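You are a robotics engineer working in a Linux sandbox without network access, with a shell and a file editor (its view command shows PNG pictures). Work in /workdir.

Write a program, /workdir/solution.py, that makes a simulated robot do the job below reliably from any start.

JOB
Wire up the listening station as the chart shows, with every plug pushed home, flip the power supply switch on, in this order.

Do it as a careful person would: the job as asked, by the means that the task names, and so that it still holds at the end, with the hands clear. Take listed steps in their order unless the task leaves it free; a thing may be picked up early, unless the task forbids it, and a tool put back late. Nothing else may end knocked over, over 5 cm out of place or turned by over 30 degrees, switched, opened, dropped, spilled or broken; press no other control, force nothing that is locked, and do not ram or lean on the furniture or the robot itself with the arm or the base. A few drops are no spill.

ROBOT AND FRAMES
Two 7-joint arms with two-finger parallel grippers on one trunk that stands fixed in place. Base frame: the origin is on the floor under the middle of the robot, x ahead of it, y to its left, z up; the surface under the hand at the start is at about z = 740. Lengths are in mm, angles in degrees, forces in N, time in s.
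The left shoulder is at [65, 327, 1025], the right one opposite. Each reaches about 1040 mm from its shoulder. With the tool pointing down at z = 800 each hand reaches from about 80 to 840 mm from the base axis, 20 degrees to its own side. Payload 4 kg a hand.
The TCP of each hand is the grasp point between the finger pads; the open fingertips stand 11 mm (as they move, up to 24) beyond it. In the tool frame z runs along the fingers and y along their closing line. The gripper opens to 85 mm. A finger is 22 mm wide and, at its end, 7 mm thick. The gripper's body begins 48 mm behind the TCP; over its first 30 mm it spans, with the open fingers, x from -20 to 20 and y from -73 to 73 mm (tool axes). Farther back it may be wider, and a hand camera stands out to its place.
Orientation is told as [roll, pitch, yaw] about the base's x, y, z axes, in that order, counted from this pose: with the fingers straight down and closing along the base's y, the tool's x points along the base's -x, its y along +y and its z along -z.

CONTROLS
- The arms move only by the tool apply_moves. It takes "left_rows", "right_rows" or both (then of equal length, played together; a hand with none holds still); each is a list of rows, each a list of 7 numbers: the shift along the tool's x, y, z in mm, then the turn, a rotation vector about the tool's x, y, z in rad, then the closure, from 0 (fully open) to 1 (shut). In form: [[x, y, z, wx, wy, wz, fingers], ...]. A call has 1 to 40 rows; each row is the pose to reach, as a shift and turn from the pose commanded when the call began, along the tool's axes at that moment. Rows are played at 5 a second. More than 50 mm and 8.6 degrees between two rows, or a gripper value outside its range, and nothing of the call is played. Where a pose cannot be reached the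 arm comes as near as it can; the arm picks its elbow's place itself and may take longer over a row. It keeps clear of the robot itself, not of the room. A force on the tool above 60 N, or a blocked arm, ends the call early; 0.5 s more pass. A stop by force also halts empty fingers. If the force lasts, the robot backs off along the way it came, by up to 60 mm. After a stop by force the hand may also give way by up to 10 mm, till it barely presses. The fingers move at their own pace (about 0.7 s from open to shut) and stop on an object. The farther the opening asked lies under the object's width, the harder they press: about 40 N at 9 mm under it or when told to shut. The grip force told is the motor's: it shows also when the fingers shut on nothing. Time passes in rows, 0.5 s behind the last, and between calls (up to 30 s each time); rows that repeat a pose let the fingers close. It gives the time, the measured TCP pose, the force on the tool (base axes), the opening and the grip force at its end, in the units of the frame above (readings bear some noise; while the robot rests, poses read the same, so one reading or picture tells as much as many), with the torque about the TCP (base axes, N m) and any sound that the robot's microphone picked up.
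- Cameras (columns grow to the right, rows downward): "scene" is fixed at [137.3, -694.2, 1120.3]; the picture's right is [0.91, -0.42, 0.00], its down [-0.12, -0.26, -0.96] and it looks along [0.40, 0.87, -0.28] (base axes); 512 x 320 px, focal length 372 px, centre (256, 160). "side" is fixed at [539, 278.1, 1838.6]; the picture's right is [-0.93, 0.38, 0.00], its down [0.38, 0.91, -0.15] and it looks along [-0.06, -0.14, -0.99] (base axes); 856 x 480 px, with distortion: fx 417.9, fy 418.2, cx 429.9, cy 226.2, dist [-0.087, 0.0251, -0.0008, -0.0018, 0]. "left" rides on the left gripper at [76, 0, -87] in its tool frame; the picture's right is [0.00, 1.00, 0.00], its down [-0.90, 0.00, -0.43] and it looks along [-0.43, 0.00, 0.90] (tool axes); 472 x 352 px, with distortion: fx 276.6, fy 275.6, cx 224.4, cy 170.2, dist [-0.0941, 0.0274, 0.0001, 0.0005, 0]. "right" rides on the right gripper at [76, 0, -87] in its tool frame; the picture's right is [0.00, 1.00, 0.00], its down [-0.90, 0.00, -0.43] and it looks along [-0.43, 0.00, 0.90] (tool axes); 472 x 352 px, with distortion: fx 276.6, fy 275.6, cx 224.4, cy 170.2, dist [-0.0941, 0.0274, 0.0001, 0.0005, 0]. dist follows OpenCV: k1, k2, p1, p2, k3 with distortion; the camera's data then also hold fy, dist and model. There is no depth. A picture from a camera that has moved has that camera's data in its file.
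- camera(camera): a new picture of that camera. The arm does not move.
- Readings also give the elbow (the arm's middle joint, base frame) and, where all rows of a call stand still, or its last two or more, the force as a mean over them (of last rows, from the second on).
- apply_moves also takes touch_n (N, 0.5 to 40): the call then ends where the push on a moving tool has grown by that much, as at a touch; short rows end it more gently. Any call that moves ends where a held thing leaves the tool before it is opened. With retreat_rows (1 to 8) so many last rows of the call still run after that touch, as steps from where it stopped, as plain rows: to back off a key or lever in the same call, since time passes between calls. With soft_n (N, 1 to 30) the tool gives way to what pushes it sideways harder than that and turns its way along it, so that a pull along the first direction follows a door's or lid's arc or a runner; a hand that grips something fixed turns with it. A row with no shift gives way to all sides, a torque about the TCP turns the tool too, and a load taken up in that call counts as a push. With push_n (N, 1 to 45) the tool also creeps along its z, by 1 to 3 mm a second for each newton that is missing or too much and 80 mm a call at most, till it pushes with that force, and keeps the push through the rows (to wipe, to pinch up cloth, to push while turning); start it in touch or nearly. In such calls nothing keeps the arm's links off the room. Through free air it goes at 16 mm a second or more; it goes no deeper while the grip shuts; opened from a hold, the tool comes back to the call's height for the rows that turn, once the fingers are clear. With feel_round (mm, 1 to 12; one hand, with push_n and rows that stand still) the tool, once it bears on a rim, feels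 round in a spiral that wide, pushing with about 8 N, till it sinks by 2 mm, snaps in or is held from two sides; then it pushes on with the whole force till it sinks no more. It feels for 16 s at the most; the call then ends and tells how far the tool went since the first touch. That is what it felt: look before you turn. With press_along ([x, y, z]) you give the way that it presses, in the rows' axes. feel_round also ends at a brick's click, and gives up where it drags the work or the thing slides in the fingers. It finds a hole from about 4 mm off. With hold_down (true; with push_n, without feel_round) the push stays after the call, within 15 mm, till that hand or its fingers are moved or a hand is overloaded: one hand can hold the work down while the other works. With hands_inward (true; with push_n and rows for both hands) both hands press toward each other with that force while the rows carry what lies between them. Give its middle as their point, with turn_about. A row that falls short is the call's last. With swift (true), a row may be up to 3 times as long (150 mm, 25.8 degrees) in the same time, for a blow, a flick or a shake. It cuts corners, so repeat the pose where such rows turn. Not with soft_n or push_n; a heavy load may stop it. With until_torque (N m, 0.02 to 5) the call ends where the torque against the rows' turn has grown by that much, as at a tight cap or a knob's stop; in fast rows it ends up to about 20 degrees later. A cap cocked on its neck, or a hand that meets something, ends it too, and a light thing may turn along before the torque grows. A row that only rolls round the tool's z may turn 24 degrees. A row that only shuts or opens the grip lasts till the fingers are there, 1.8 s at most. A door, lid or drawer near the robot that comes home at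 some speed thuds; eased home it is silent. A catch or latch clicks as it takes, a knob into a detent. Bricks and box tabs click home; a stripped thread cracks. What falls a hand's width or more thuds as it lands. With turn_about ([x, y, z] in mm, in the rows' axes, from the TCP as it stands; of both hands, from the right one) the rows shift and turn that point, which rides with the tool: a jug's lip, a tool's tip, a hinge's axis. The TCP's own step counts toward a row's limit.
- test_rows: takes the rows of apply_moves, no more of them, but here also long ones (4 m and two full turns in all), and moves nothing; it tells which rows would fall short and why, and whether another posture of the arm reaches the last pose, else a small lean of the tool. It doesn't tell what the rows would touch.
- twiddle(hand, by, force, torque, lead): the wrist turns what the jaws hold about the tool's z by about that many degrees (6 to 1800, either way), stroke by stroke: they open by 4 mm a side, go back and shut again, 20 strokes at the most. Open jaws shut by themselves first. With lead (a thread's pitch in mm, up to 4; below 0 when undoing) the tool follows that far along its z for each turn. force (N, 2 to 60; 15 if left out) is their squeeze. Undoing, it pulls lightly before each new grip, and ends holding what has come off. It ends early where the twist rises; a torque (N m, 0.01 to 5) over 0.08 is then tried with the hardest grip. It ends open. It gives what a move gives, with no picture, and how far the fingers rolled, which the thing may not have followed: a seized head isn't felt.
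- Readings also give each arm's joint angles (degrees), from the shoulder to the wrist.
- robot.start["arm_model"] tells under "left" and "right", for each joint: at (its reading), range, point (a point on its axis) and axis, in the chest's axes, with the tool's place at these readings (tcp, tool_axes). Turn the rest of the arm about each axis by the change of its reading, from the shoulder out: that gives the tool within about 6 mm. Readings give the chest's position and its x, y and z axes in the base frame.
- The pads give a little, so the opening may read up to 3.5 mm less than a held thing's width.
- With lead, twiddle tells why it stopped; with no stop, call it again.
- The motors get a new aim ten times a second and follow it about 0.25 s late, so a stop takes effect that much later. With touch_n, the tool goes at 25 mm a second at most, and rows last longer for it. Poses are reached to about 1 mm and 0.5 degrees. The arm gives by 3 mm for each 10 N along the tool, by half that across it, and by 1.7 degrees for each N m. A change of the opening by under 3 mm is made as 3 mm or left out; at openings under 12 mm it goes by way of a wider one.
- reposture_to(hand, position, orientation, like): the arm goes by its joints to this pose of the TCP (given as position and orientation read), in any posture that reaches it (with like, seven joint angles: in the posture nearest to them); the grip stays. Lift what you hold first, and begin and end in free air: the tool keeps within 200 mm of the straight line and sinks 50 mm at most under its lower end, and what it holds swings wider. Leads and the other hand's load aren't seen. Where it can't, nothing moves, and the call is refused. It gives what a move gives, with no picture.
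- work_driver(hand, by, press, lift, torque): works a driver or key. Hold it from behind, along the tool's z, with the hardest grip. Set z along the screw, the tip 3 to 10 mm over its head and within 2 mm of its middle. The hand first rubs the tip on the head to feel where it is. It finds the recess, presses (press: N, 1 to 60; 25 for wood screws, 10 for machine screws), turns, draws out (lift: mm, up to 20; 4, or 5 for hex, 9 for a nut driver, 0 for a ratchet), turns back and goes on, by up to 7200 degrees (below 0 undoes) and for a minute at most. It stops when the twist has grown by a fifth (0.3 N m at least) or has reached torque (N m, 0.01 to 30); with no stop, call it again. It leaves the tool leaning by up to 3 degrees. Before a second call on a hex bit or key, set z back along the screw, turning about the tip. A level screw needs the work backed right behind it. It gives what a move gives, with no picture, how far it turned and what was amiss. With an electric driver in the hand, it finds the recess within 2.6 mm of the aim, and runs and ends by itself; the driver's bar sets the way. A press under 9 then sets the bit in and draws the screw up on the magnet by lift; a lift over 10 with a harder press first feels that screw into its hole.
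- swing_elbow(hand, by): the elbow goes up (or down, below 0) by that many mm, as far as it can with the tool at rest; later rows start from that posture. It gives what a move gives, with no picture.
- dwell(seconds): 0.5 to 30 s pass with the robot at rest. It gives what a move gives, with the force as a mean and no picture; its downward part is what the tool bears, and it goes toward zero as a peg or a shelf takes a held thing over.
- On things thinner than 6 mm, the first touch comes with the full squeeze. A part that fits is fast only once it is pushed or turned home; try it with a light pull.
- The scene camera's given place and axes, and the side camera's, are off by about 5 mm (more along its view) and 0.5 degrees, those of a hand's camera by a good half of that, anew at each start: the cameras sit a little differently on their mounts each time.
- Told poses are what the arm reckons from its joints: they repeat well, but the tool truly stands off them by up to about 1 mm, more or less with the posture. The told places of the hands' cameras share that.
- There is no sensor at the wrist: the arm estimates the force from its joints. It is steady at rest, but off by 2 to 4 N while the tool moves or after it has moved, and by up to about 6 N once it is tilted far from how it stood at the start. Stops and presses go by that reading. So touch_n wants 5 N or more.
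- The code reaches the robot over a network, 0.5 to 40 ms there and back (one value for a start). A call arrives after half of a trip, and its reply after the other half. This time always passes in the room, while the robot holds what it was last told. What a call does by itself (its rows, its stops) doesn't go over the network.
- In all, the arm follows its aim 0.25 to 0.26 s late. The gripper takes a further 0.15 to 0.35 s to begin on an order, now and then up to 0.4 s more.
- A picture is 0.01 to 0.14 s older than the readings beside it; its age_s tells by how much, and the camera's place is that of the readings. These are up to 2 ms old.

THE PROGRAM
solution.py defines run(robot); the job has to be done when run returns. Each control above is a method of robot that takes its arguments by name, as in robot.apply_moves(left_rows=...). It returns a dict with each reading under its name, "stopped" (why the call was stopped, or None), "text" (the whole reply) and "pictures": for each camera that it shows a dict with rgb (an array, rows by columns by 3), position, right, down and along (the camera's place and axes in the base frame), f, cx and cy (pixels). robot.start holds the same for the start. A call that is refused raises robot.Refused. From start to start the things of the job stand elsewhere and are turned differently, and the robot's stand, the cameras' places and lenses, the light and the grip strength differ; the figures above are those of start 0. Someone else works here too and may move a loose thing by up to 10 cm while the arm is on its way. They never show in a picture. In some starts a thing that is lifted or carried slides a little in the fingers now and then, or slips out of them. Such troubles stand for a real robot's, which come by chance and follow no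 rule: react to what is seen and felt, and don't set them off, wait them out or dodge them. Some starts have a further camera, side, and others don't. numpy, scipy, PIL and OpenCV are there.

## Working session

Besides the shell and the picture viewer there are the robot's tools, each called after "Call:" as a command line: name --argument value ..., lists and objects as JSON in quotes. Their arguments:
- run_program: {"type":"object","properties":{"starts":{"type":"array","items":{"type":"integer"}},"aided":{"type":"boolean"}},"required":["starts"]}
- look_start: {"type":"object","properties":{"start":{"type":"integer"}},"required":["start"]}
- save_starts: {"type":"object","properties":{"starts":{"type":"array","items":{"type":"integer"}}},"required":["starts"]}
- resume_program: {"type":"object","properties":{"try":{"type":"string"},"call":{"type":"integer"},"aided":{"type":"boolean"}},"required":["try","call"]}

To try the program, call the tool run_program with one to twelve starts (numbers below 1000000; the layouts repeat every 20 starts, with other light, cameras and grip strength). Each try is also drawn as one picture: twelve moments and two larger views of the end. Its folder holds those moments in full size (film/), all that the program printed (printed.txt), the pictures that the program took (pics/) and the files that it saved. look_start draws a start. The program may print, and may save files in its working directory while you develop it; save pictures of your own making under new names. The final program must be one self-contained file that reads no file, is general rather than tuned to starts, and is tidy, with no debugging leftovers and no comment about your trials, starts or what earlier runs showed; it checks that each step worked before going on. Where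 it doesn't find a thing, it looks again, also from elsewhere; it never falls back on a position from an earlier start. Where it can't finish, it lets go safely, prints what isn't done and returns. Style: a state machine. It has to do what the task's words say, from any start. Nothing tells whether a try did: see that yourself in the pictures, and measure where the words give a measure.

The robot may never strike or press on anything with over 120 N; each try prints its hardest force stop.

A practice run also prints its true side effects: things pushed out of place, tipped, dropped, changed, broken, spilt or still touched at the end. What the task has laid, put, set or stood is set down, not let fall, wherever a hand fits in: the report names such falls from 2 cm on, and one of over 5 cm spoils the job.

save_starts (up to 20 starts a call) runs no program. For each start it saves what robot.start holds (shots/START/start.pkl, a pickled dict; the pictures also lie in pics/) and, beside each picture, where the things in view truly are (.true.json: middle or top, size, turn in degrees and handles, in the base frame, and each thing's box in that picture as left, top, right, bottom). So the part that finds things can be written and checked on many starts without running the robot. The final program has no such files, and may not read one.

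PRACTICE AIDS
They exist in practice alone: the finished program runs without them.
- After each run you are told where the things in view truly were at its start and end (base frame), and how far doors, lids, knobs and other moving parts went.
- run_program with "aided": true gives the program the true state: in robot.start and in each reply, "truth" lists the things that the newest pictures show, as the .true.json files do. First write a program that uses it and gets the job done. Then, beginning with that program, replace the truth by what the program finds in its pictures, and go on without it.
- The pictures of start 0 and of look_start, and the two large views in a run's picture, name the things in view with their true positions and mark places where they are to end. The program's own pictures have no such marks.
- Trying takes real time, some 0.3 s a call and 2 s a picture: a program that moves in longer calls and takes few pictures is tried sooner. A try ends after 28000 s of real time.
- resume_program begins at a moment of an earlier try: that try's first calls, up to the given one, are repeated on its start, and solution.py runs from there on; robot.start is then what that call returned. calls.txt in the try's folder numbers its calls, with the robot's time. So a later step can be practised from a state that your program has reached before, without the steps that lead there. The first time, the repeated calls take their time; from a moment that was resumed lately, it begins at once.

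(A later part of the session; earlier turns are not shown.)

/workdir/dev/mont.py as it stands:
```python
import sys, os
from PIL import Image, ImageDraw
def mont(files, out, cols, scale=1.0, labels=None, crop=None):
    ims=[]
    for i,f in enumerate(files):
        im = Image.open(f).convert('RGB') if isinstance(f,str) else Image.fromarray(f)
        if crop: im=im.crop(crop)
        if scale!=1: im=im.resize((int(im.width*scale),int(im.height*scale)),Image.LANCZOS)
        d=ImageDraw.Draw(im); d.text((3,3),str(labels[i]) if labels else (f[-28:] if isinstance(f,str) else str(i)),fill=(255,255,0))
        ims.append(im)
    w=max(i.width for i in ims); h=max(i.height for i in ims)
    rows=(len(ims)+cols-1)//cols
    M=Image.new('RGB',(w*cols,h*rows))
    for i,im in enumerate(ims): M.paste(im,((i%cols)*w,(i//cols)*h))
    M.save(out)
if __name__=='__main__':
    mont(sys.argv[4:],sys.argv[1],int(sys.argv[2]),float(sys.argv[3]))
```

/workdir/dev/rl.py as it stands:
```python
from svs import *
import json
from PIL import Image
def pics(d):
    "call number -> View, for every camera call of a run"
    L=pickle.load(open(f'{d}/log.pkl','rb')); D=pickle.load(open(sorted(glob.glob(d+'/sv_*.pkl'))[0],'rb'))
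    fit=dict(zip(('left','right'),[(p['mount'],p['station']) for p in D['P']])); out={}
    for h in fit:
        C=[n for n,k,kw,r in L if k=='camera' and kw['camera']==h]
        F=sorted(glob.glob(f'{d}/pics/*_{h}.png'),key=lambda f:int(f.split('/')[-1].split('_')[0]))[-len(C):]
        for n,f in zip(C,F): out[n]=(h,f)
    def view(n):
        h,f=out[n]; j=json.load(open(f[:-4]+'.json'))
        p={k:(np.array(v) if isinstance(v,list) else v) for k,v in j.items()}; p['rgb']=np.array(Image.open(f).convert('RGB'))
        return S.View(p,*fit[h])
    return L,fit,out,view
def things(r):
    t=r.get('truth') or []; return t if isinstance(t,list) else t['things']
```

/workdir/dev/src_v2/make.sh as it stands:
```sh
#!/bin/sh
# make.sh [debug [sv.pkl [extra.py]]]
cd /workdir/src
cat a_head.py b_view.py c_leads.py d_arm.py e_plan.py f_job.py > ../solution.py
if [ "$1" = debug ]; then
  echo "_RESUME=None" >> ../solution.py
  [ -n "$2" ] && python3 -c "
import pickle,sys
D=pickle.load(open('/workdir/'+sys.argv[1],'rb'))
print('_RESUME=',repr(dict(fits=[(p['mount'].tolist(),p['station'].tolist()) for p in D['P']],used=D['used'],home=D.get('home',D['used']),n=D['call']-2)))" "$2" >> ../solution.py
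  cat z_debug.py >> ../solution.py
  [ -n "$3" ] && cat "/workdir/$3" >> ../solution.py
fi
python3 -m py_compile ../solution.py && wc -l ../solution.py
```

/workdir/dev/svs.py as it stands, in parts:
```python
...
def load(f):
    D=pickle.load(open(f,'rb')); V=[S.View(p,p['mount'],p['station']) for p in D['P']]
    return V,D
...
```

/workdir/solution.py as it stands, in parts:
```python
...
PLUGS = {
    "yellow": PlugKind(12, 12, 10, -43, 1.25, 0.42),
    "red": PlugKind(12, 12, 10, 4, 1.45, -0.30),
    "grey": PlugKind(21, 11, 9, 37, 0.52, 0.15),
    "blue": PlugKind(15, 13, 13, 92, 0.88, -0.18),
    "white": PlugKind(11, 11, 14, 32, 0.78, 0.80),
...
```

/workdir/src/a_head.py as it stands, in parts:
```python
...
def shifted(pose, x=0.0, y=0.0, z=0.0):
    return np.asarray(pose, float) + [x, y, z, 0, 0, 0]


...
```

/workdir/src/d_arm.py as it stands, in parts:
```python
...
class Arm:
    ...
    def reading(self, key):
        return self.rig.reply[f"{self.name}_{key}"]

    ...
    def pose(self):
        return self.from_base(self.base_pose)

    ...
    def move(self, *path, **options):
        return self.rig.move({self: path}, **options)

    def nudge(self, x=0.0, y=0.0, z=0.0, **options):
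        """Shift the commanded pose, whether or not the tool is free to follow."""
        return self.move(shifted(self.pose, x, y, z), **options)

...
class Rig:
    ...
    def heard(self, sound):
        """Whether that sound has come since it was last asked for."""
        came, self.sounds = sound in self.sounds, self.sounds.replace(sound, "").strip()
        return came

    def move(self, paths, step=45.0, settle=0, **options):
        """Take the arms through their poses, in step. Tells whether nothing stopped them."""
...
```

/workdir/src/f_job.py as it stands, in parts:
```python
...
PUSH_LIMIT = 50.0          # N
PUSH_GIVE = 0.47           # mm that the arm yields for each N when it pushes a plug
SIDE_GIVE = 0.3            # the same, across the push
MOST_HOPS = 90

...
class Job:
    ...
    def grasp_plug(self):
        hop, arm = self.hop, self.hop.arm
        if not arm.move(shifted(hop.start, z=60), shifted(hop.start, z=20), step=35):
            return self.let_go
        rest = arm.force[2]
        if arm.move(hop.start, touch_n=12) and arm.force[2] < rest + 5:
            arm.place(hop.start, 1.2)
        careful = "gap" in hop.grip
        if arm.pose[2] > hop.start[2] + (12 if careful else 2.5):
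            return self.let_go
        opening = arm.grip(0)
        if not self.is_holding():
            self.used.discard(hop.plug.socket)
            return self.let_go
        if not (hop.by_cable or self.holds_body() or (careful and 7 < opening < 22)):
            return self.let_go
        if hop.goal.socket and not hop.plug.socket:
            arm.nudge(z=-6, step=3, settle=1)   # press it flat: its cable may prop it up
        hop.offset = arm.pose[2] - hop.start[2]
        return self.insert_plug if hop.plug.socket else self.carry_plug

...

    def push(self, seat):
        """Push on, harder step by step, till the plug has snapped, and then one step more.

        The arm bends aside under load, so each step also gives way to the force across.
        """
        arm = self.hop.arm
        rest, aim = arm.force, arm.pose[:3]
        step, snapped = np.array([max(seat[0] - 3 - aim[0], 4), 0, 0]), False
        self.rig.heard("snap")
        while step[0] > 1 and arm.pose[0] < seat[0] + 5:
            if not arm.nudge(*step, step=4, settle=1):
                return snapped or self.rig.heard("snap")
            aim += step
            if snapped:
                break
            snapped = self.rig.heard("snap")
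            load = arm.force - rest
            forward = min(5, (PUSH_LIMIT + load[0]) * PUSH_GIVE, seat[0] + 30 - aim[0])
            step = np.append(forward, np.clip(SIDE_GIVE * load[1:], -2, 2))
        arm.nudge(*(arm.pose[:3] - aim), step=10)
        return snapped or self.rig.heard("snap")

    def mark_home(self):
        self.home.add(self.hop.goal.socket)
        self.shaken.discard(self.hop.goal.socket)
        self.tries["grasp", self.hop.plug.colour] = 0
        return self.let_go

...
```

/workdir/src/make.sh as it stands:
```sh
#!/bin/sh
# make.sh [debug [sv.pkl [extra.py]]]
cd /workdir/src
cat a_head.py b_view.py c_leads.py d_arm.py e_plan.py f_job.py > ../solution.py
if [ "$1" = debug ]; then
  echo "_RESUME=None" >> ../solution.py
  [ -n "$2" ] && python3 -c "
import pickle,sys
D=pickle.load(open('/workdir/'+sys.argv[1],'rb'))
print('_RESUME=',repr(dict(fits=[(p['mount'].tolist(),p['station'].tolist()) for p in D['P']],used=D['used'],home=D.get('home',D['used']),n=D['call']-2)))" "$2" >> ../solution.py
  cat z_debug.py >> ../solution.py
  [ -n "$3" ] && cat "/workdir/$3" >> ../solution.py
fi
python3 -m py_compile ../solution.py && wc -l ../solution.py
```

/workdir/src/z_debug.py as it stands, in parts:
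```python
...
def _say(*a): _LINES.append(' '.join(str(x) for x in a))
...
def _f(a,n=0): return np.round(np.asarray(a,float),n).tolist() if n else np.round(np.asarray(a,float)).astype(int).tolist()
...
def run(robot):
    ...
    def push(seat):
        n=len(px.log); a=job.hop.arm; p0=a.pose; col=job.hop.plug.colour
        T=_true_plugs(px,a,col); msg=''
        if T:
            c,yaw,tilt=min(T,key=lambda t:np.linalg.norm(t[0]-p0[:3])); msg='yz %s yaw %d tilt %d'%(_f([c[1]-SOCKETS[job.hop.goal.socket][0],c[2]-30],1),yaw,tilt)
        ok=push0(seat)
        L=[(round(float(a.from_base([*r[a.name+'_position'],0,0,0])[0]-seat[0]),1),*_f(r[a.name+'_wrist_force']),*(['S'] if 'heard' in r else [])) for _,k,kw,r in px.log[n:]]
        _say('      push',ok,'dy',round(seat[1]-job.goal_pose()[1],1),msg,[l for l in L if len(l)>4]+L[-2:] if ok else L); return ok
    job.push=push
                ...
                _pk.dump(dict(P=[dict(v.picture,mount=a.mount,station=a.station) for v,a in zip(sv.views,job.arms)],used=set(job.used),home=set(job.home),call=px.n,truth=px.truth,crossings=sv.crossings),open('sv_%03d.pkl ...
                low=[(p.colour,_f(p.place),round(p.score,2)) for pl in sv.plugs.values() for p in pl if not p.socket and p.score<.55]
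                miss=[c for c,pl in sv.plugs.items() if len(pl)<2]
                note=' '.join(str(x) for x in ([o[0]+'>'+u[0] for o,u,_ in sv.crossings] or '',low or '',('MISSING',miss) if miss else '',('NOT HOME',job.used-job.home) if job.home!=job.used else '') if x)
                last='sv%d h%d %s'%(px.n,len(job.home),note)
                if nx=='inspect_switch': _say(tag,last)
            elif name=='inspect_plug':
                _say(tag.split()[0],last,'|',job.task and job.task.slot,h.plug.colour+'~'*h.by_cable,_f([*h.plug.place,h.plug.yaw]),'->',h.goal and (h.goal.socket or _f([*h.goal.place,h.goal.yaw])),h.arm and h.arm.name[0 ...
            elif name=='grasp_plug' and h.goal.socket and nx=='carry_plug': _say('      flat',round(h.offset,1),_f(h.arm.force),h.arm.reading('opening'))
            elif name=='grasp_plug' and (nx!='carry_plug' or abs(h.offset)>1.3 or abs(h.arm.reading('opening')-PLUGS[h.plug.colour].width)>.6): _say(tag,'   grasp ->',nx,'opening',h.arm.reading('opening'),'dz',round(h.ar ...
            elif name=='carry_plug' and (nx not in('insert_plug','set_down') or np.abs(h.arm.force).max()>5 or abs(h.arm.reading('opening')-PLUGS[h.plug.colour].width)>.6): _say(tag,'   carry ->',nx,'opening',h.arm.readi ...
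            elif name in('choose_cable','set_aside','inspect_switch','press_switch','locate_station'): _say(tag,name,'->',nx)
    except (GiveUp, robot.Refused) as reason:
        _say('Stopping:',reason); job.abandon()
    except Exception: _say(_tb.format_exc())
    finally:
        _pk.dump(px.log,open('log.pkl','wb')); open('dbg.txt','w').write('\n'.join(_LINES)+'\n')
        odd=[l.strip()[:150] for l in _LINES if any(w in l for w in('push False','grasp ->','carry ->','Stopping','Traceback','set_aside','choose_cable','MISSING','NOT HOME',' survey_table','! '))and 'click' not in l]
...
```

```bash
cd /workdir; cut -c1-250 runs/020_start1013/dbg.txt | head -80; sed -n '1,3p;395,402p' runs/019_start1013/calls.txt | cut -c1-150; wc -l runs/019_start1013/calls.txt
```

```text
      ! reposture 407 right None
592s sv413 h2 ['g>r', 'r>w', 'r>w'] | 120 grey [-114, 3, -8] -> [-68, 156, 0] l  
612s sv428 h2 ['g>r', 'r>w', 'r>w'] [('grey', [-73, -81], 0.54)] | 120 grey [-74, -81, -27] -> [-68, 92, 0] l {'tilt': 0, 'gap': 5.0, 'along': -2} 
641s sv443 h2 ['r>w', 'r>w'] | None red [-126, -410, -96] -> [-68, -269, 0] l {'tilt': 0, 'gap': 5.0, 'along': -2} 
668s sv458 h2  | None red [-31, -33, 36] -> supply out B l {'tilt': -28} 
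      flat -0.2 [-4, 1, 12] 12.0
      push True dy 0.0 yz [0.1, 0.8] yaw 0 tilt 88 [(1.0, -18, 0, 4, 'S'), (1.3, -25, 0, 3), (0.6, -3, -1, 0)]
700s sv483 h3  | None red [-66, -268, -33] -> computer power l  
      flat 0.8 [-3, 2, 12] 12.0
      push True dy -0.8 yz [-0.3, 0.8] yaw 0 tilt 90 [(1.5, -17, 2, 2, 'S'), (1.6, -25, 2, 5), (1.3, -2, 2, 1)]
      ! reposture 505 left None
750s sv508 h4  | -850 blue [-44, -757, 11] -> [-68, -886, 0] r  
769s sv523 h4  | -850 blue [-57, -690, 14] -> [-68, -814, 0] r  
788s sv538 h4  | None white [-70, -430, -35] -> speaker in r  
      flat -0.2 [-4, -4, 11] 11.2
      push True dy 0.1 yz [-0.3, 0.2] yaw 0 tilt 90 [(1.5, -18, -3, 1, 'S'), (1.7, -28, -3, 5), (1.0, -3, -1, -1)]
816s sv561 h5  | None white [-65, -386, 54] -> computer sound r  
      flat -0.2 [-2, -5, 11] 10.8
      push True dy -0.1 yz [0.4, 0.2] yaw 0 tilt 90 [(2.0, -18, -4, 1, 'S'), (2.1, -26, -5, 2), (1.8, 0, -2, -4)]
844s sv584 h6  | None blue [-68, -814, -10] -> [-92, -587, 0] r  
864s sv599 h6  | None blue [-69, -880, -52] -> [-164, -652, 0] r  
883s sv614 h6  | None blue [-89, -589, 29] -> computer net r  
      flat -0.1 [-4, -5, 14] 14.8
      push True dy 0.3 yz [0.1, 0.2] yaw 0 tilt 87 [(2.2, 3, -1, -2, 'S'), (-0.7, -30, -4, 2), (2.2, 3, -1, -2, 'S')]
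915s sv639 h7  | None blue [-155, -646, -76] -> [-68, -514, 0] r {'tilt': 0, 'gap': 5.0, 'along': -2} 
941s sv654 h7  | None blue [-67, -513, -7] -> receiver net r  
      flat -0.2 [-3, -3, 12] 15.2
      push True dy 0.0 yz [-0.5, 0.2] yaw 0 tilt 88 [(1.6, -18, -4, 2, 'S'), (1.8, -26, -3, 3), (1.3, -1, -2, 0)]
967s sv678 h8  | None grey [-66, 92, 8] -> [-92, -176, 0] l  
987s sv693 h8  | None grey [-72, 145, 60] -> [-68, -85, 0] l  
1006s sv708 h8  | None grey [-89, -173, -33] -> computer video l  
      flat -0.0 [-1, 4, 15] 20.8
      push False dy -0.4 yz [-1.1, 1.8] yaw 0 tilt 86 [(-7.1, -9, 3, 2), (-6.5, -15, 4, 2), (-4.9, -22, 4, 3), (-4.3, -28, 5, 2), (-3.9, -32, 5, 3), (-3.5, -31, 4, 1), (-3.1, -31, 4, 4), (-2.8, -30, 3, 0), (-4.4, -2, 0, -1)]
1032s #731 set_aside -> set_down
1042s sv739 h8  | None grey [-69, -91, 30] -> screen video l  
      flat -0.4 [-1, 2, 15] 20.8
      push True dy 0.0 yz [0.4, 1.8] yaw 0 tilt 84 [(-1.5, -24, 1, 2, 'S'), (-0.0, -30, 2, 2), (-0.8, -3, 0, -1)]
1067s sv761 h9  | None grey [-161, -309, -17] -> computer video l  
      flat 0.1 [-2, 4, 14] 20.8
      push True dy -0.4 yz [-0.1, 0.8] yaw 0 tilt 89 [(-0.5, -18, 1, 2, 'S'), (-0.3, -26, 2, 2), (-0.8, 2, -1, -1)]
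1091s #785 sv785 h10 
1094s #787 inspect_switch -> press_switch
      ! call 793 None [] click
1104s #797 press_switch -> inspect_switch
1107s #800 inspect_switch -> None
1 11.6 s reposture_to
2 28.5 s reposture_to
3 29.6 s apply_moves
395 556.0 s camera
396 556.0 s camera
397 558.5 s apply_moves
398 558.5 s camera
399 558.7 s test_rows
400 560.2 s apply_moves
401 561.6 s apply_moves
402 562.9 s apply_moves
499 runs/019_start1013/calls.txt
```

```bash
cd /workdir; python3 - <<'E'
import pickle,glob
for d in sorted(glob.glob('runs/019_*')):
    L=pickle.load(open(d+'/log.pkl','rb')); C=[l.split() for l in open(d+'/calls.txt')]
    print(d,len(L),len(C),end=' ')
    j=0;skipped=[]
    for n,k,kw,r in L:
        if j<len(C) and C[j][3]==k and (abs(float(C[j][1])-r.get('time',float(C[j][1])))<.11): j+=1
        else: skipped.append((n,k,r.get('time')))
    print(skipped[:5])
E
ls runs/020_start1013
```

```text
runs/019_start10016 521 521 []
runs/019_start1013 499 499 []
runs/019_start2002 495 495 []
runs/019_start3009 494 494 []
runs/019_start4001 527 527 []
runs/019_start5010 568 568 []
runs/019_start6004 539 539 []
runs/019_start7014 499 499 []
runs/019_start8008 653 653 []
runs/019_start9006 520 520 []
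calls.txt
dbg.txt
film
film.png
log.pkl
pics
printed.txt
solution.py
sv_413.pkl
sv_428.pkl
sv_443.pkl
sv_458.pkl
sv_483.pkl
sv_508.pkl
sv_523.pkl
sv_538.pkl
sv_561.pkl
sv_584.pkl
sv_599.pkl
sv_614.pkl
sv_639.pkl
sv_654.pkl
sv_678.pkl
sv_693.pkl
sv_708.pkl
sv_739.pkl
sv_761.pkl
sv_785.pkl
```

```bash
cd /workdir; cat > dev/t20.py <<'E'
import pickle,sys,glob,numpy as np
def things(r):
    t=r.get('truth') or []; return t if isinstance(t,list) else t['things']
d,a,b,col=sys.argv[1],int(sys.argv[2]),int(sys.argv[3]),sys.argv[4]
L=pickle.load(open(f'runs/{d}/log.pkl','rb')); print(d)
for n,k,kw,r in L:
    if a<=n<=b and k=='camera':
        print(n,kw,[(t['centre'],t['yaw'],t['tilt']) for t in things(r) if t['name']==col+' plug'])
E
python3 dev/t20.py 020_start1013 707 775 grey; python3 dev/svs.py runs/020_start1013 693 708 739 761; python3 - <<'E'
import pickle
L=pickle.load(open('/workdir/runs/020_start1013/log.pkl','rb'))
for n,k,kw,r in L:
    if n==710: print([t for t in (r['truth'] if isinstance(r['truth'],list) else r['truth']['things']) if 'grey' in t['name']])
E
```

```text
020_start1013
707 {'camera': 'left'} [([511.0, 251.0, 748.0], -98.0, 81), ([491.0, 163.0, 747.0], -124.0, 86)]
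708 {'camera': 'right'} [([511.0, 251.0, 748.0], -98.0, 81), ([491.0, 163.0, 747.0], -124.0, 86)]
710 {'camera': 'left'} [([511.0, 251.0, 748.0], -98.0, 81), ([491.0, 163.0, 747.0], -124.0, 86)]
718 {'camera': 'left'} [([512.0, 245.0, 747.0], -63.0, 85), ([545.0, 24.0, 771.0], -90.0, 86)]
738 {'camera': 'left'} [([512.0, 244.0, 747.0], -61.0, 85), ([417.0, 25.0, 746.0], -96.0, 90)]
739 {'camera': 'right'} [([512.0, 244.0, 747.0], -61.0, 85), ([417.0, 25.0, 746.0], -96.0, 90)]
741 {'camera': 'left'} [([512.0, 244.0, 747.0], -61.0, 85), ([417.0, 25.0, 746.0], -96.0, 90)]
749 {'camera': 'left'} [([545.0, 151.0, 771.0], -90.0, 84), ([419.0, 27.0, 746.0], -108.0, 90)]
760 {'camera': 'left'} [([565.0, 150.0, 771.0], -90.0, 88), ([419.0, 27.0, 746.0], -108.0, 90)]
761 {'camera': 'right'} [([565.0, 150.0, 771.0], -90.0, 88), ([419.0, 27.0, 746.0], -108.0, 90)]
763 {'camera': 'left'} [([565.0, 150.0, 771.0], -90.0, 88), ([419.0, 27.0, 746.0], -108.0, 90)]
772 {'camera': 'left'} [([565.0, 150.0, 771.0], -90.0, 88), ([546.0, 25.0, 770.0], -90.0, 89)]
[{'name': 'grey lead', 'centre': [399.0, 254.0, 746.0], 'corners': [[348.0, 219.0, 742.0], [473.0, 175.0, 748.0], [490.0, 254.0, 751.0], [363.0, 317.0, 744.0]], 'top_z': 752.0}, {'name': 'grey plug', 'centre': [511.0, 251.0, 748.0], 'size': [21.0, 11.0, 47.0], 'yaw': -98.0, 'tilt': 81, 'foot_top_z': [739.0, 757.0]}, {'name': 'grey plug', 'centre': [491.0, 163.0, 747.0], 'size': [21.0, 11.0, 47.0], 'yaw': -124.0, 'tilt': 86, 'foot_top_z': [739.0, 754.0]}]
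```

View /workdir/dev/m.png

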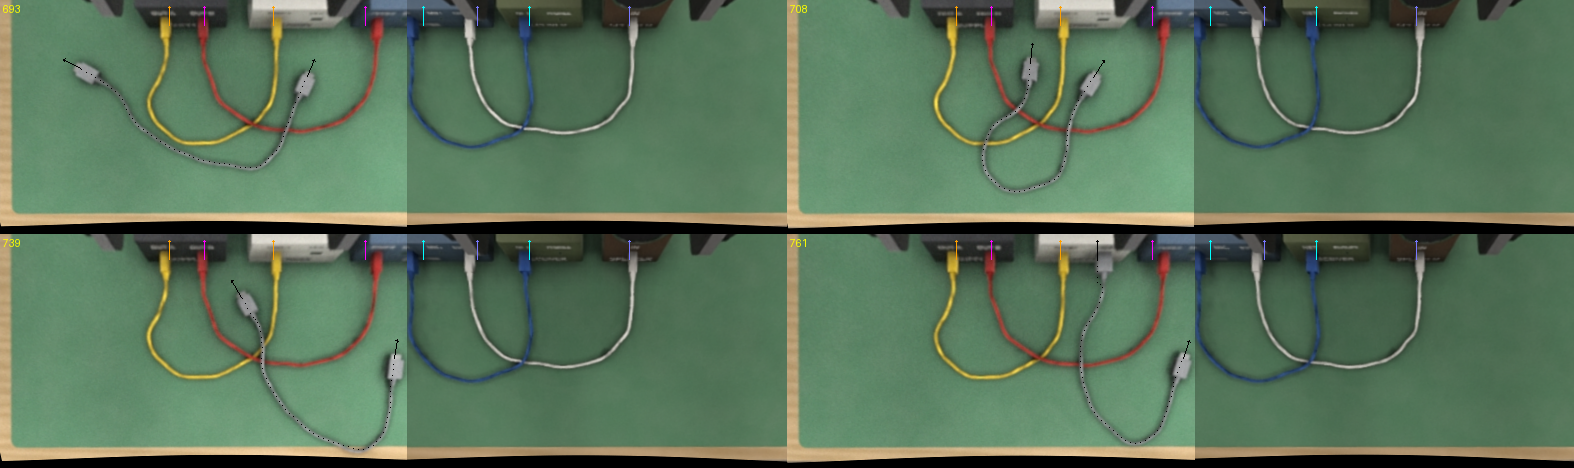

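```bash
cd /workdir; cat > dev/t21.py <<'E'
import pickle,sys,glob,re,numpy as np
# force against depth for every push
import matplotlib; matplotlib.use('Agg')
E
python3 -c "import matplotlib" 2>&1; python3 - <<'E'
import pickle,glob,sys,numpy as np
sys.path[:0]=['/workdir','/workdir/dev']
import solution as S
from rl import things
rows=[]
for d in sorted(glob.glob('runs/019_*')):
    L=pickle.load(open(d+'/log.pkl','rb'))
    D=pickle.load(open(sorted(glob.glob(d+'/sv_*.pkl'))[0],'rb')); st={h:p['station'] for h,p in zip(('left','right'),D['P'])}
    for i,(n,k,kw,r) in enumerate(L):
        if k=='camera':
            h=kw['camera']; prev=[x for x in L[:i] if x[1]=='apply_moves']
            if not prev or prev[-1][3][h+'_opening']>25 or prev[-1][3][h+'_grasp_force']<10 or prev[-1][3][h+'_opening']<5: continue
            p=np.array(prev[-1][3][h+'_position'])
            t=min([t for t in things(r) if 'plug' in t['name']],key=lambda t:np.linalg.norm(t['centre']-p))
            col=t['name'].split()[0]
            seq=[]
            for n2,k2,kw2,r2 in L[i+1:]:
                if k2!='apply_moves' or r2[h+'_grasp_force']<10: break
                seq.append((round(r2[h+'_position'][0]-p[0]-S.PLUGS[col].tip-12,1),round(r2[h+'_wrist_force'][0]),*('S' if 'snap' in r2.get('heard','') else '')))
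            rows.append((col,t['tilt'],d[9:],[s for s in seq if s[0]>-10][:7]))
for r in sorted(rows):
    if r[0]=='grey' or r[1]<89: print(r)
E
```

```text
Traceback (most recent call last):
  File "<string>", line 1, in <module>
    import matplotlib
ModuleNotFoundError: No module named 'matplotlib'
('blue', 87, 'start10016', [(np.float64(-4.7), -4), (np.float64(-3.8), -10), (np.float64(-2.6), -17), (np.float64(-2.3), -24), (np.float64(2.7), -22, 'S'), (np.float64(3.4), -30), (np.float64(2.7), -2)])
('blue', 87, 'start1013', [(np.float64(-6.1), -4), (np.float64(-4.7), -11), (np.float64(-2.5), -16), (np.float64(-0.8), -21), (np.float64(1.3), -25, 'S'), (np.float64(1.7), -30), (np.float64(0.9), 0)])
('grey', 83, 'start1013', [(np.float64(-7.1), -7), (np.float64(-6.6), -12), (np.float64(-6.2), -21), (np.float64(-5.9), -27), (np.float64(-4.1), -26), (np.float64(-3.6), -28), (np.float64(-3.0), -28)])
('grey', 85, 'start2002', [(np.float64(-5.6), -6), (np.float64(-4.4), -12), (np.float64(-3.9), -18), (np.float64(-2.3), -23), (np.float64(-2.0), -30), (np.float64(1.4), -31, 'S'), (np.float64(2.3), -33)])
('grey', 85, 'start3009', [(np.float64(-6.3), -9), (np.float64(-5.7), -15), (np.float64(-4.4), -20), (np.float64(-3.4), -26), (np.float64(-0.6), -31), (np.float64(-0.2), -37), (np.float64(0.4), -38)])
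('grey', 86, 'start6004', [(np.float64(-6.2), -8), (np.float64(-4.2), -13), (np.float64(-2.0), -17), (np.float64(-0.6), -23, 'S'), (np.float64(0.4), -29), (np.float64(0.0), 0)])
('grey', 87, 'start4001', [(np.float64(-6.4), -6), (np.float64(-4.5), -12), (np.float64(-3.1), -18), (np.float64(-2.8), -23), (np.float64(-1.4), -27), (np.float64(-1.0), -30), (np.float64(-0.4), -30)])
('grey', 88, 'start1013', [(np.float64(-6.8), -5), (np.float64(-4.6), -11), (np.float64(-0.2), -11, 'S'), (np.float64(-0.1), -21), (np.float64(-0.4), 1)])
('grey', 88, 'start2002', [(np.float64(-7.4), -8), (np.float64(-6.1), -14), (np.float64(-3.7), -18), (np.float64(-3.5), -25), (np.float64(0.5), -27, 'S'), (np.float64(0.8), -33), (np.float64(0.0), -3)])
('grey', 88, 'start3009', [(np.float64(-6.2), -8), (np.float64(-5.1), -13), (np.float64(-2.9), -18), (np.float64(0.9), -19, 'S'), (np.float64(1.1), -27), (np.float64(0.6), -4)])
('grey', 89, 'start6004', [(np.float64(-5.8), -8), (np.float64(-3.4), -13), (np.float64(0.6), -14, 'S'), (np.float64(0.9), -23), (np.float64(0.4), -1)])
('grey', 90, 'start10016', [(np.float64(-5.4), -9), (np.float64(-3.1), -12), (np.float64(1.3), -12, 'S'), (np.float64(1.4), -22), (np.float64(1.1), -4)])
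('grey', 90, 'start1013', [(np.float64(-7.7), -9), (np.float64(-7.0), -15), (np.float64(-4.8), -19), (np.float64(-0.1), -19, 'S'), (np.float64(0.0), -28), (np.float64(-0.5), 0)])
('grey', 90, 'start4001', [(np.float64(-7.9), -9), (np.float64(-6.2), -14), (np.float64(-3.1), -16), (np.float64(-0.9), -20, 'S'), (np.float64(-0.7), -26), (np.float64(-1.3), 0)])
('grey', 90, 'start4001', [(np.float64(-7.1), -8), (np.float64(-6.8), -16), (np.float64(-6.5), -24), (np.float64(-0.6), -20), (np.float64(3.7), -22, 'S'), (np.float64(3.8), -29), (np.float64(3.3), -4)])
('grey', 90, 'start5010', [(np.float64(-6.6), -6), (np.float64(-4.2), -11), (np.float64(0.6), -11, 'S'), (np.float64(0.7), -19), (np.float64(0.3), -1)])
('grey', 90, 'start7014', [(np.float64(-7.4), -11), (np.float64(-4.7), -13), (np.float64(-1.0), -16), (np.float64(1.0), -21, 'S'), (np.float64(1.4), -30), (np.float64(0.9), -2)])
('grey', 90, 'start7014', [(np.float64(-5.8), -8), (np.float64(-2.8), -10), (np.float64(0.1), -13, 'S'), (np.float64(0.2), -21), (np.float64(-0.2), -2)])
('grey', 90, 'start9006', [(np.float64(-7.1), -10), (np.float64(-4.7), -13), (np.float64(-0.6), -13, 'S'), (np.float64(-0.3), -22), (np.float64(-0.8), -2)])
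('grey', 91, 'start10016', [(np.float64(-8.5), -10), (np.float64(-6.8), -17), (np.float64(-3.6), -18), (np.float64(-1.4), -22, 'S'), (np.float64(-1.2), -31), (np.float64(-1.8), -3)])
('grey', 91, 'start9006', [(np.float64(-7.0), -7), (np.float64(-5.1), -14), (np.float64(-1.1), -15, 'S'), (np.float64(0.1), -21), (np.float64(-0.3), 0)])
('grey', 92, 'start8008', [(np.float64(-7.2), -6), (np.float64(-5.5), -13), (np.float64(-0.5), -14, 'S'), (np.float64(-0.2), -22), (np.float64(-0.9), -2)])
('grey', 94, 'start8008', [(np.float64(-6.6), -5), (np.float64(-4.4), -12), (np.float64(0.0), -14, 'S'), (np.float64(0.3), -23), (np.float64(-0.4), -1)])
('grey', 95, 'start5010', [(np.float64(-6.6), -7), (np.float64(-5.0), -13), (np.float64(-0.4), -13, 'S'), (np.float64(0.0), -22), (np.float64(-0.6), -1)])
('red', 87, 'start2002', [(np.float64(-6.2), -6), (np.float64(-4.9), -12), (np.float64(-3.7), -18), (np.float64(-3.1), -23), (np.float64(0.5), -25, 'S'), (np.float64(0.8), -33), (np.float64(0.2), -2)])
('red', 88, 'start5010', [(np.float64(-5.8), -7), (np.float64(-2.2), -10), (np.float64(-0.3), -14, 'S'), (np.float64(-0.2), -22), (np.float64(-0.5), -2)])
('red', 88, 'start6004', [(np.float64(-5.8), -4), (np.float64(-3.7), -10), (np.float64(-0.1), -13, 'S'), (np.float64(0.1), -22), (np.float64(-0.2), -2)])
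('red', 88, 'start6004', [(np.float64(-4.6), -4), (np.float64(-1.9), -10), (np.float64(0.6), -12, 'S'), (np.float64(1.7), -20), (np.float64(1.4), -1)])
('red', 88, 'start7014', [(np.float64(-6.4), -6), (np.float64(-4.2), -12), (np.float64(-2.7), -18), (np.float64(1.5), -17, 'S'), (np.float64(1.6), -27), (np.float64(1.2), -3)])
('white', 88, 'start8008', [(np.float64(-6.1), -6), (np.float64(-4.2), -14), (np.float64(-4.0), -19), (np.float64(-3.8), -27), (np.float64(-3.4), -32), (np.float64(2.4), -27, 'S'), (np.float64(2.7), -37)])
('yellow', 85, 'start7014', [(np.float64(-5.9), -7), (np.float64(-4.8), -13), (np.float64(-4.1), -18), (np.float64(-2.9), -27), (np.float64(-0.3), -32), (np.float64(1.6), -35, 'S'), (np.float64(4.5), -38)])
('yellow', 88, 'start4001', [(np.float64(-7.5), -6), (np.float64(-5.8), -13), (np.float64(-1.9), -14, 'S'), (np.float64(-0.7), -22), (np.float64(-1.1), 0)])
('yellow', 88, 'start8008', [(np.float64(-4.5), -6), (np.float64(-2.2), -10), (np.float64(1.5), -12, 'S'), (np.float64(1.6), -22), (np.float64(1.2), 0)])
('yellow', 88, 'start9006', [(np.float64(-7.6), -7), (np.float64(-6.0), -14), (np.float64(-4.6), -21), (np.float64(-0.7), -22, 'S'), (np.float64(-0.5), -31), (np.float64(-0.9), -2)])
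```

```bash
cd /workdir; python3 - <<'E'
import pickle,numpy as np
for d,a,b,h in (('019_start1013',410,421,'left'),('019_start6004',411,419,'left'),('019_start6004',213,222,'right')):
    L=pickle.load(open(f'runs/{d}/log.pkl','rb'))
    for n,k,kw,r in L:
        if a<n<=b and k=='apply_moves': print(n,r[h+'_position'],r[h+'_orientation'],r[h+'_wrist_force'],r[h+'_torque'],r.get('heard',''))
E
```

```text
411 [541.8, 24.3, 790.4] [-0.2, -14.9, 0.1] [1.3, 0.0, 0.1] [0.03, 0.23, 0.09] 
412 [543.3, 25.0, 791.3] [0.2, -15.0, -0.1] [1.6, -0.9, 0.8] [0.23, 0.26, 0.14] 
413 [551.2, 24.2, 792.2] [0.3, -14.8, -0.2] [-6.6, 1.9, 4.3] [0.0, 0.21, 0.16] 
414 [551.7, 24.4, 792.7] [0.4, -14.3, -0.3] [-12.4, 2.8, 4.7] [0.03, 0.41, 0.2] 
415 [552.1, 24.5, 793.0] [0.4, -13.7, -0.5] [-20.6, 3.7, 4.7] [-0.09, 0.51, 0.23] 
416 [552.4, 24.5, 793.2] [0.3, -13.1, -0.6] [-27.4, 3.7, 4.7] [-0.12, 0.64, 0.25] 
417 [554.2, 24.5, 793.3] [0.2, -12.5, -0.7] [-26.5, 3.5, 4.3] [-0.09, 0.96, 0.12] 
418 [554.7, 24.6, 793.6] [0.1, -11.8, -0.6] [-28.0, 1.7, 3.6] [-0.03, 0.77, 0.03] 
419 [555.3, 24.5, 793.6] [0.0, -11.0, -0.3] [-27.6, 3.5, 4.2] [-0.35, 0.87, 0.01] 
420 [555.6, 24.5, 793.8] [-0.1, -10.5, -0.1] [-28.0, 3.5, 3.0] [-0.35, 0.8, -0.04] 
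421 [554.1, 24.2, 792.1] [0.0, -14.8, -0.1] [-2.5, 2.1, 2.1] [-0.17, 0.32, 0.14] 
412 [592.1, 74.4, 790.8] [-0.1, -15.1, 0.3] [0.9, 0.5, 1.3] [-0.14, 0.07, 0.07] 
413 [600.5, 73.8, 792.1] [0.0, -14.9, 0.1] [-7.9, 0.6, 4.8] [0.01, -0.13, 0.11] 
414 [602.5, 73.4, 792.2] [0.1, -14.5, 0.2] [-12.9, 2.0, 5.2] [0.06, 0.05, 0.11] 
415 [604.7, 73.2, 792.1] [0.0, -14.1, 0.0] [-16.7, 2.1, 3.9] [0.06, 0.04, 0.23] 
416 [606.1, 73.3, 792.3] [0.0, -13.8, -0.1] [-23.4, 2.8, 4.0] [0.02, 0.16, 0.22] snap
417 [607.1, 73.2, 792.1] [0.4, -13.4, -0.4] [-29.3, 3.2, 4.6] [0.08, 0.16, 0.22] 
418 [606.7, 73.2, 791.3] [0.0, -15.0, 0.2] [0.0, -0.4, -0.7] [0.0, 0.05, 0.0] 
419 [607.1, 73.0, 792.5] [0.0, -15.0, 0.2] [0.1, -0.3, 2.0] [-0.02, 0.03, 0.12] 
214 [580.6, -52.2, 792.2] [0.2, -14.8, 0.1] [-0.2, -0.8, 1.0] [0.35, 0.16, 0.07] 
216 [587.0, -51.6, 792.0] [-0.1, -15.2, 0.2] [-0.7, -0.8, 1.4] [0.13, 0.02, 0.08] 
217 [601.1, -51.5, 791.9] [-0.3, -14.9, 0.2] [-7.0, -2.5, 3.8] [0.02, 0.04, 0.02] 
218 [604.4, -51.7, 792.2] [-0.3, -14.6, 0.3] [-9.1, -1.9, 2.7] [-0.02, 0.25, 0.09] 
219 [607.1, -51.6, 792.4] [-0.3, -14.5, 0.3] [-13.4, -1.1, 3.6] [-0.14, 0.31, -0.07] snap
220 [607.3, -51.4, 792.6] [-0.4, -14.0, 0.2] [-21.6, -3.4, 5.4] [-0.19, 0.35, -0.17] 
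221 [606.9, -51.6, 792.1] [-0.1, -15.0, 0.1] [-2.5, 1.5, 1.3] [-0.11, 0.28, -0.16] 
222 [607.4, -51.9, 792.4] [-0.1, -15.0, 0.1] [0.0, 0.3, 1.3] [0.16, 0.2, 0.04] 
```

```bash
cd /workdir; python3 - <<'E'
p='src/f_job.py'; s=open(p).read()
s=s.replace("""        if hop.goal.socket and not hop.plug.socket:
            arm.nudge(z=-6, step=3, settle=1)   # press it flat: its cable may prop it up
""","")
a=s.index('    def push(self, seat):'); b=s.index('    def mark_home')
s=s[:a]+'''    def push(self, seat):
        """Push on, harder step by step, till the plug has snapped, and then one step more.

        The arm bends aside under load, so each step also gives way to the force across.
        The first steps lower the plug's tail, which the load and a propped cable tip up.
        """
        arm = self.hop.arm
        rest, aim = arm.force, arm.pose
        step, snapped = shifted(PUSH_LEAN, max(seat[0] - 3 - aim[0], 4)), False
        self.rig.heard("snap")
        while step[0] > 1 and arm.pose[0] < seat[0] + 5:
            if not arm.move(arm.pose + step, step=4, settle=1):
                return snapped or self.rig.heard("snap")
            aim += step
            if snapped:
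                break
            snapped = self.rig.heard("snap")
            load = arm.force - rest
            step = shifted(PUSH_LEAN * (not snapped and aim[4] > seat[4] - 7),
                           min(5, (PUSH_LIMIT + load[0]) * PUSH_GIVE, seat[0] + 30 - aim[0]),
                           *np.clip(SIDE_GIVE * load[1:], -2, 2))
        arm.move(2 * arm.pose - aim, step=10)
        return snapped or self.rig.heard("snap")

'''+s[b:]
s=s.replace("MOST_HOPS = 90","PUSH_LEAN = np.array([0, 0, -0.5, 0, -1.5, 0])   # a small turn about the socket's mouth\nMOST_HOPS = 90")
open(p,'w').write(s)
p='src/z_debug.py'; s=open(p).read()
s=s.replace("elif name=='grasp_plug' and h.goal.socket and nx=='carry_plug': _say('      flat',round(h.offset,1),_f(h.arm.force),h.arm.reading('opening'))\n            ","")
s=s.replace("[l for l in L if len(l)>4]+L[-2:] if ok else L)","[l for l in L if len(l)>4]+L[-2:] if ok and len(L)<7 else L)")
open(p,'w').write(s)
E
cat > dev/callno.py <<'E'
import pickle,sys
d,n=sys.argv[1],int(sys.argv[2])
L=pickle.load(open(f'/workdir/runs/{d}/log.pkl','rb')); total=len(open(f'/workdir/runs/{d}/calls.txt').readlines())
print(d,'resume at call',total-len(L)+[x[0] for x in L].index(n)+1-2,'refused',L[-1][0]-L[0][0]+1-len(L))
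E
python3 dev/callno.py 019_start4001 429;python3 dev/callno.py 017_start37 414; python3 dev/callno.py 019_start1013 400; grep -n "tilt 85" runs/019_*/dbg.txt | cut -c1-150; src/make.sh debug runs/019_start4001/sv_429.pkl
```

```text
019_start4001 resume at call 425 refused 2
017_start37 resume at call 411 refused 1
019_start1013 resume at call 394 refused 4
runs/019_start2002/dbg.txt:39:      push True dy -0.3 yz [-0.3, 1.5] yaw 0 tilt 85 [(1.3, -31, 4, 3, 'S'), (2.2, -33, 3, 2), (1.4, -3, -2, -2)]
runs/019_start3009/dbg.txt:33:      push True dy 0.0 yz [0.8, 1.5] yaw 0 tilt 85 [(1.8, 0, 0, -3, 'S'), (1.0, -38, 3, 2), (1.8, 0, 0, -3, 'S')]
runs/019_start7014/dbg.txt:38:      push True dy 0.0 yz [0.9, 2.1] yaw 0 tilt 85 [(2.1, -35, 0, 3, 'S'), (5.0, -38, -1, -2), (4.1, -2, -1, -2)]
1468 ../solution.py
```

```bash
cd /workdir; python3 - <<'E'
import pickle,glob
for d in sorted(glob.glob('runs/019_*')+glob.glob('runs/017_*')+glob.glob('runs/020_*')):
    try: L=pickle.load(open(d+'/log.pkl','rb'))
    except Exception: continue
    out=[]
    for a,b in zip([(L[0][0]-1,'start')]+L,L):
        if b[0]-a[0]>1: out.append((a[0],a[1],b[0]-a[0]-1,b[1]))
    print(d,L[0][0],out)
E
```

```text
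runs/017_start31 1 []
runs/017_start33 1 [(25, 'apply_moves', 1, 'apply_moves'), (43, 'apply_moves', 1, 'apply_moves'), (61, 'apply_moves', 1, 'apply_moves'), (83, 'apply_moves', 1, 'apply_moves'), (109, 'apply_moves', 1, 'apply_moves'), (127, 'apply_moves', 1, 'apply_moves'), (145, 'apply_moves', 1, 'apply_moves')]
runs/017_start34 1 []
runs/017_start37 1 [(25, 'apply_moves', 1, 'apply_moves')]
runs/017_start38 1 [(25, 'apply_moves', 1, 'apply_moves'), (43, 'apply_moves', 1, 'apply_moves')]
runs/017_start42 1 []
runs/017_start47 1 []
runs/017_start59 1 []
runs/019_start10016 1 [(25, 'apply_moves', 1, 'apply_moves')]
runs/019_start1013 1 [(25, 'apply_moves', 1, 'apply_moves'), (43, 'apply_moves', 1, 'apply_moves'), (61, 'apply_moves', 1, 'apply_moves'), (85, 'apply_moves', 1, 'apply_moves')]
runs/019_start2002 1 []
runs/019_start3009 1 [(25, 'apply_moves', 1, 'apply_moves')]
runs/019_start4001 1 [(25, 'apply_moves', 1, 'apply_moves'), (43, 'apply_moves', 1, 'apply_moves')]
runs/019_start5010 1 [(25, 'apply_moves', 1, 'apply_moves'), (43, 'apply_moves', 1, 'apply_moves'), (61, 'apply_moves', 1, 'apply_moves')]
runs/019_start6004 1 []
runs/019_start7014 1 []
runs/019_start8008 1 []
runs/019_start9006 1 []
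runs/020_start1013 399 [(400, 'apply_moves', 1, 'apply_moves'), (479, 'apply_moves', 1, 'apply_moves')]
```

Call:
resume_program --try "019_start4001" --call 425 --aided true

```text
start 4001: the program ran to its end; ended at 692 s after 88 calls; force stops 0; side effects: none; picture: runs/021_start4001/film.png
truly, at the start (base frame, mm): yellow lead middle [322.0, 140.0, 744.0]; yellow plug middle [439.0, 163.0, 746.0], turned -87.0 degrees; yellow plug middle [425.0, 101.0, 746.0], turned -97.0 degrees; red lead middle [308.0, -177.0, 742.0]; red plug middle [423.0, -179.0, 746.0], turned -108.0 degrees; red plug middle [402.0, -244.0, 746.0], turned -108.0 degrees; grey lead middle [371.0, 216.0, 743.0]; grey plug middle [468.0, 281.0, 745.0], turned -74.0 degrees; grey plug middle [486.0, 215.0, 745.0], turned -76.0 degrees; blue lead middle [242.0, -364.0, 741.0]; blue plug middle [358.0, -344.0, 746.0], turned -97.0 degrees; blue plug middle [349.0, -412.0, 746.0], turned -97.0 degrees; white lead middle [359.0, 23.0, 742.0]; white plug middle [477.0, 23.0, 745.0], turned -106.0 degrees; white plug middle [456.0, -42.0, 745.0], turned -107.0 degrees; power supply switch middle [572.0, 285.0, 804.0], turned to -12.0 degrees (shut -12.0, open 12.0)
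truly, at the end (base frame, mm): yellow lead middle [409.0, 232.0, 752.0]; yellow plug middle [515.0, 311.0, 770.0], turned -89.0 degrees; yellow plug middle [515.0, 156.0, 770.0], turned -91.0 degrees; red lead middle [417.0, 137.0, 753.0]; red plug middle [515.0, 259.0, 769.0], turned -90.0 degrees; red plug middle [516.0, 16.0, 770.0], turned -91.0 degrees; grey lead middle [405.0, 33.0, 753.0]; grey plug middle [515.0, 100.0, 770.0], turned -90.0 degrees; grey plug middle [515.0, -26.0, 770.0], turned -90.0 degrees; blue lead middle [407.0, -154.0, 753.0]; blue plug middle [517.0, -70.0, 770.0], turned -90.0 degrees; blue plug middle [518.0, -230.0, 770.0], turned -90.0 degrees; white lead middle [414.0, -263.0, 752.0]; white plug middle [518.0, -152.0, 770.0], turned -90.0 degrees; white plug middle [518.0, -380.0, 770.0], turned -90.0 degrees; power supply switch middle [573.0, 285.0, 804.0], turned to 12.0 degrees (shut -12.0, open 12.0)
truly, parts that move: power supply switch turns from -12 (shut) to 12 (open) degrees: -12 at the start, -12 to 12 on the way, 12 at the end
hops 3 clasps 0 switch 2 odd 1
! reposture 430 left None
Wired up and switched on.
```

```bash
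cd /workdir; cut -c1-330 runs/021_start4001/dbg.txt; python3 - <<'E'
import pickle
L=pickle.load(open('runs/019_start1013/log.pkl','rb'))
for n,k,kw,r in L:
    if n in (1,2,23,24,25,27,28,29,42,43,45,46): print(n,k,[round(x) for x in r.get('left_joint angles',[])],[round(x) for x in r.get('right_joint angles',[])],r.get('time'))
E
grep -n reposture runs/019_*/dbg.txt | cut -c1-100
```

```text
      ! reposture 430 left None
596s sv433 h8  | None grey [-79, -80, -21] -> computer video l  
      push True dy -0.1 yz [-0.9, 1.3] yaw 0 tilt 85 [(-1.1, -19, 2, 0, 'S'), (-0.9, -27, 4, 2), (-0.9, 0, 0, 0)]
622s sv454 h9  | None grey [-100, -15, 66] -> [-68, -186, 0] l {'tilt': 0, 'gap': 5.0, 'along': -2} 
650s sv471 h9  | None grey [-67, -186, 0] -> screen video l  
      push True dy 0.4 yz [-0.4, 1.3] yaw 0 tilt 86 [(-1.3, -12, 1, -1, 'S'), (-1.1, -21, 2, 1), (-1.1, -2, 0, -2)]
 669s #491 sv491 h10 
 671s #493 inspect_switch -> press_switch
      ! call 499 None [] click
 689s #512 press_switch -> inspect_switch
 692s #515 inspect_switch -> None
1 reposture_to [-7, 13, -16, 82, 4, 86, 171] [-55, 29, -86, 90, -151, -89, -32] 11.6
2 reposture_to [-55, 29, -86, 90, -151, -88, -32] [-55, 29, -86, 90, -151, -89, -32] 28.5
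23 camera [] [] None
24 apply_moves [-33, 45, -81, 79, -143, -99, -44] [51, 42, 84, 82, -36, 101, -150] 47.6
25 apply_moves [-33, 45, -81, 79, -143, -99, -44] [37, 25, 91, 92, -25, 88, -125] 49.3
27 apply_moves [-33, 45, -81, 79, -143, -99, -44] [50, 42, 84, 81, -36, 101, -150] 52.0
28 camera [] [] None
29 camera [] [] None
42 apply_moves [-33, 44, -80, 79, -144, -98, -42] [50, 42, 84, 82, -36, 101, -150] 74.0
43 apply_moves [-33, 44, -80, 79, -144, -98, -42] [37, 25, 91, 93, -25, 88, -125] 75.8
45 apply_moves [-33, 44, -80, 79, -144, -98, -42] [50, 42, 84, 82, -36, 101, -150] 78.5
46 camera [] [] None
runs/019_start10016/dbg.txt:4:      ! reposture 44 left None
runs/019_start1013/dbg.txt:9:      ! reposture 108 right None
runs/019_start3009/dbg.txt:4:      ! reposture 44 right None
runs/019_start4001/dbg.txt:5:      ! reposture 62 left None
runs/019_start5010/dbg.txt:6:      ! reposture 80 right None
```

```bash
cd /workdir; python3 - <<'E'
import pickle,glob
L=pickle.load(open('runs/019_start1013/log.pkl','rb'))
for n,k,kw,r in L:
    if n<=25 and k!='camera': print(n,k,[round(x) for x in r.get('left_joint angles',[])],[round(x) for x in r.get('right_joint angles',[])],r.get('time'),r['right_elbow'])
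print()
for d in sorted(glob.glob('runs/019_*')+glob.glob('runs/017_*')):
    try: L=pickle.load(open(d+'/log.pkl','rb'))
    except Exception: continue
    out=[]; last={'left':-1,'right':-1}
    for n,k,kw,r in L[1:]:
        for h in last:
            if h+'_joint angles' in r:
                s=1 if r[h+'_joint angles'][5]>0 else -1
                if s!=last[h]: out.append((n,k[:3],h[0],s)); last[h]=s
    print(d,out)
E
```

```text
1 reposture_to [-7, 13, -16, 82, 4, 86, 171] [-55, 29, -86, 90, -151, -89, -32] 11.6 [167.0, -499.9, 1394.8]
2 reposture_to [-55, 29, -86, 90, -151, -88, -32] [-55, 29, -86, 90, -151, -89, -32] 28.5 [167.0, -499.9, 1394.8]
3 apply_moves [-56, 21, -93, 99, -151, -74, -41] [-56, 20, -92, 99, -152, -73, -41] 29.6 [128.1, -452.8, 1422.0]
6 apply_moves [-19, 48, -60, 96, -135, -64, -55] [-19, 48, -60, 96, -134, -64, -54] 32.7 [347.0, -440.0, 1312.9]
9 apply_moves [9, 44, -42, 106, -113, -68, -93] [-43, 48, -63, 121, -117, -19, -55] 34.5 [282.0, -547.0, 1308.9]
12 apply_moves [-40, 47, -63, 124, -99, -28, -44] [30, 35, -8, 110, -129, -37, -112] 37.1 [271.2, -215.8, 1371.2]
15 apply_moves [-14, 45, -50, 122, -84, -42, -107] [24, 33, 6, 123, -95, -4, -103] 39.1 [270.9, -242.1, 1377.9]
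18 apply_moves [3, 46, -50, 109, -107, -61, -129] [19, 30, 24, 125, -79, 26, -71] 41.0 [260.1, -265.8, 1389.0]
21 apply_moves [-45, 55, -72, 122, -102, -28, -69] [81, 70, 89, 109, -56, 55, -163] 44.0 [135.0, 61.8, 1160.0]
24 apply_moves [-33, 45, -81, 79, -143, -99, -44] [51, 42, 84, 82, -36, 101, -150] 47.6 [249.1, -117.2, 1334.9]
25 apply_moves [-33, 45, -81, 79, -143, -99, -44] [37, 25, 91, 92, -25, 88, -125] 49.3 [215.1, -227.9, 1401.8]

runs/017_start31 []
runs/017_start33 [(18, 'app', 'r', 1)]
runs/017_start34 []
runs/017_start37 [(15, 'app', 'l', 1), (15, 'app', 'r', 1), (18, 'app', 'l', -1), (21, 'app', 'l', 1), (21, 'app', 'r', -1), (44, 'rep', 'l', -1), (171, 'app', 'r', 1), (173, 'app', 'r', -1)]
runs/017_start38 [(18, 'app', 'r', 1), (62, 'rep', 'r', -1)]
runs/017_start42 []
runs/017_start47 []
runs/017_start59 []
runs/019_start10016 [(15, 'app', 'r', 1), (21, 'app', 'l', 1), (21, 'app', 'r', -1), (44, 'rep', 'l', -1)]
runs/019_start1013 [(18, 'app', 'r', 1), (108, 'rep', 'r', -1)]
runs/019_start2002 []
runs/019_start3009 [(18, 'app', 'r', 1), (44, 'rep', 'r', -1)]
runs/019_start4001 [(15, 'app', 'r', 1), (21, 'app', 'r', -1), (24, 'app', 'l', 1), (62, 'rep', 'l', -1), (219, 'app', 'r', 1), (224, 'app', 'r', -1)]
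runs/019_start5010 [(18, 'app', 'r', 1), (80, 'rep', 'r', -1)]
runs/019_start6004 []
runs/019_start7014 []
runs/019_start8008 []
runs/019_start9006 []
```

```bash
cd /workdir; cat > solution.py <<'E'
def run(robot):
    P=[-61, 30, -90, 97, -150, -83, -36]
    for pos in ([400,-480,1080],[400,-480,1080],[430,-330,1080],[350,-500,1150],[450,-450,1150],[500,-400,1050]):
        try:
            r=robot.reposture_to(hand='right',position=pos,orientation=[0,0,0],like=P); print(pos,'ok',r['right_joint angles'],r['time']); break
        except robot.Refused as e: print(pos,str(e)[:300])
E
```

```text
(no output)
```

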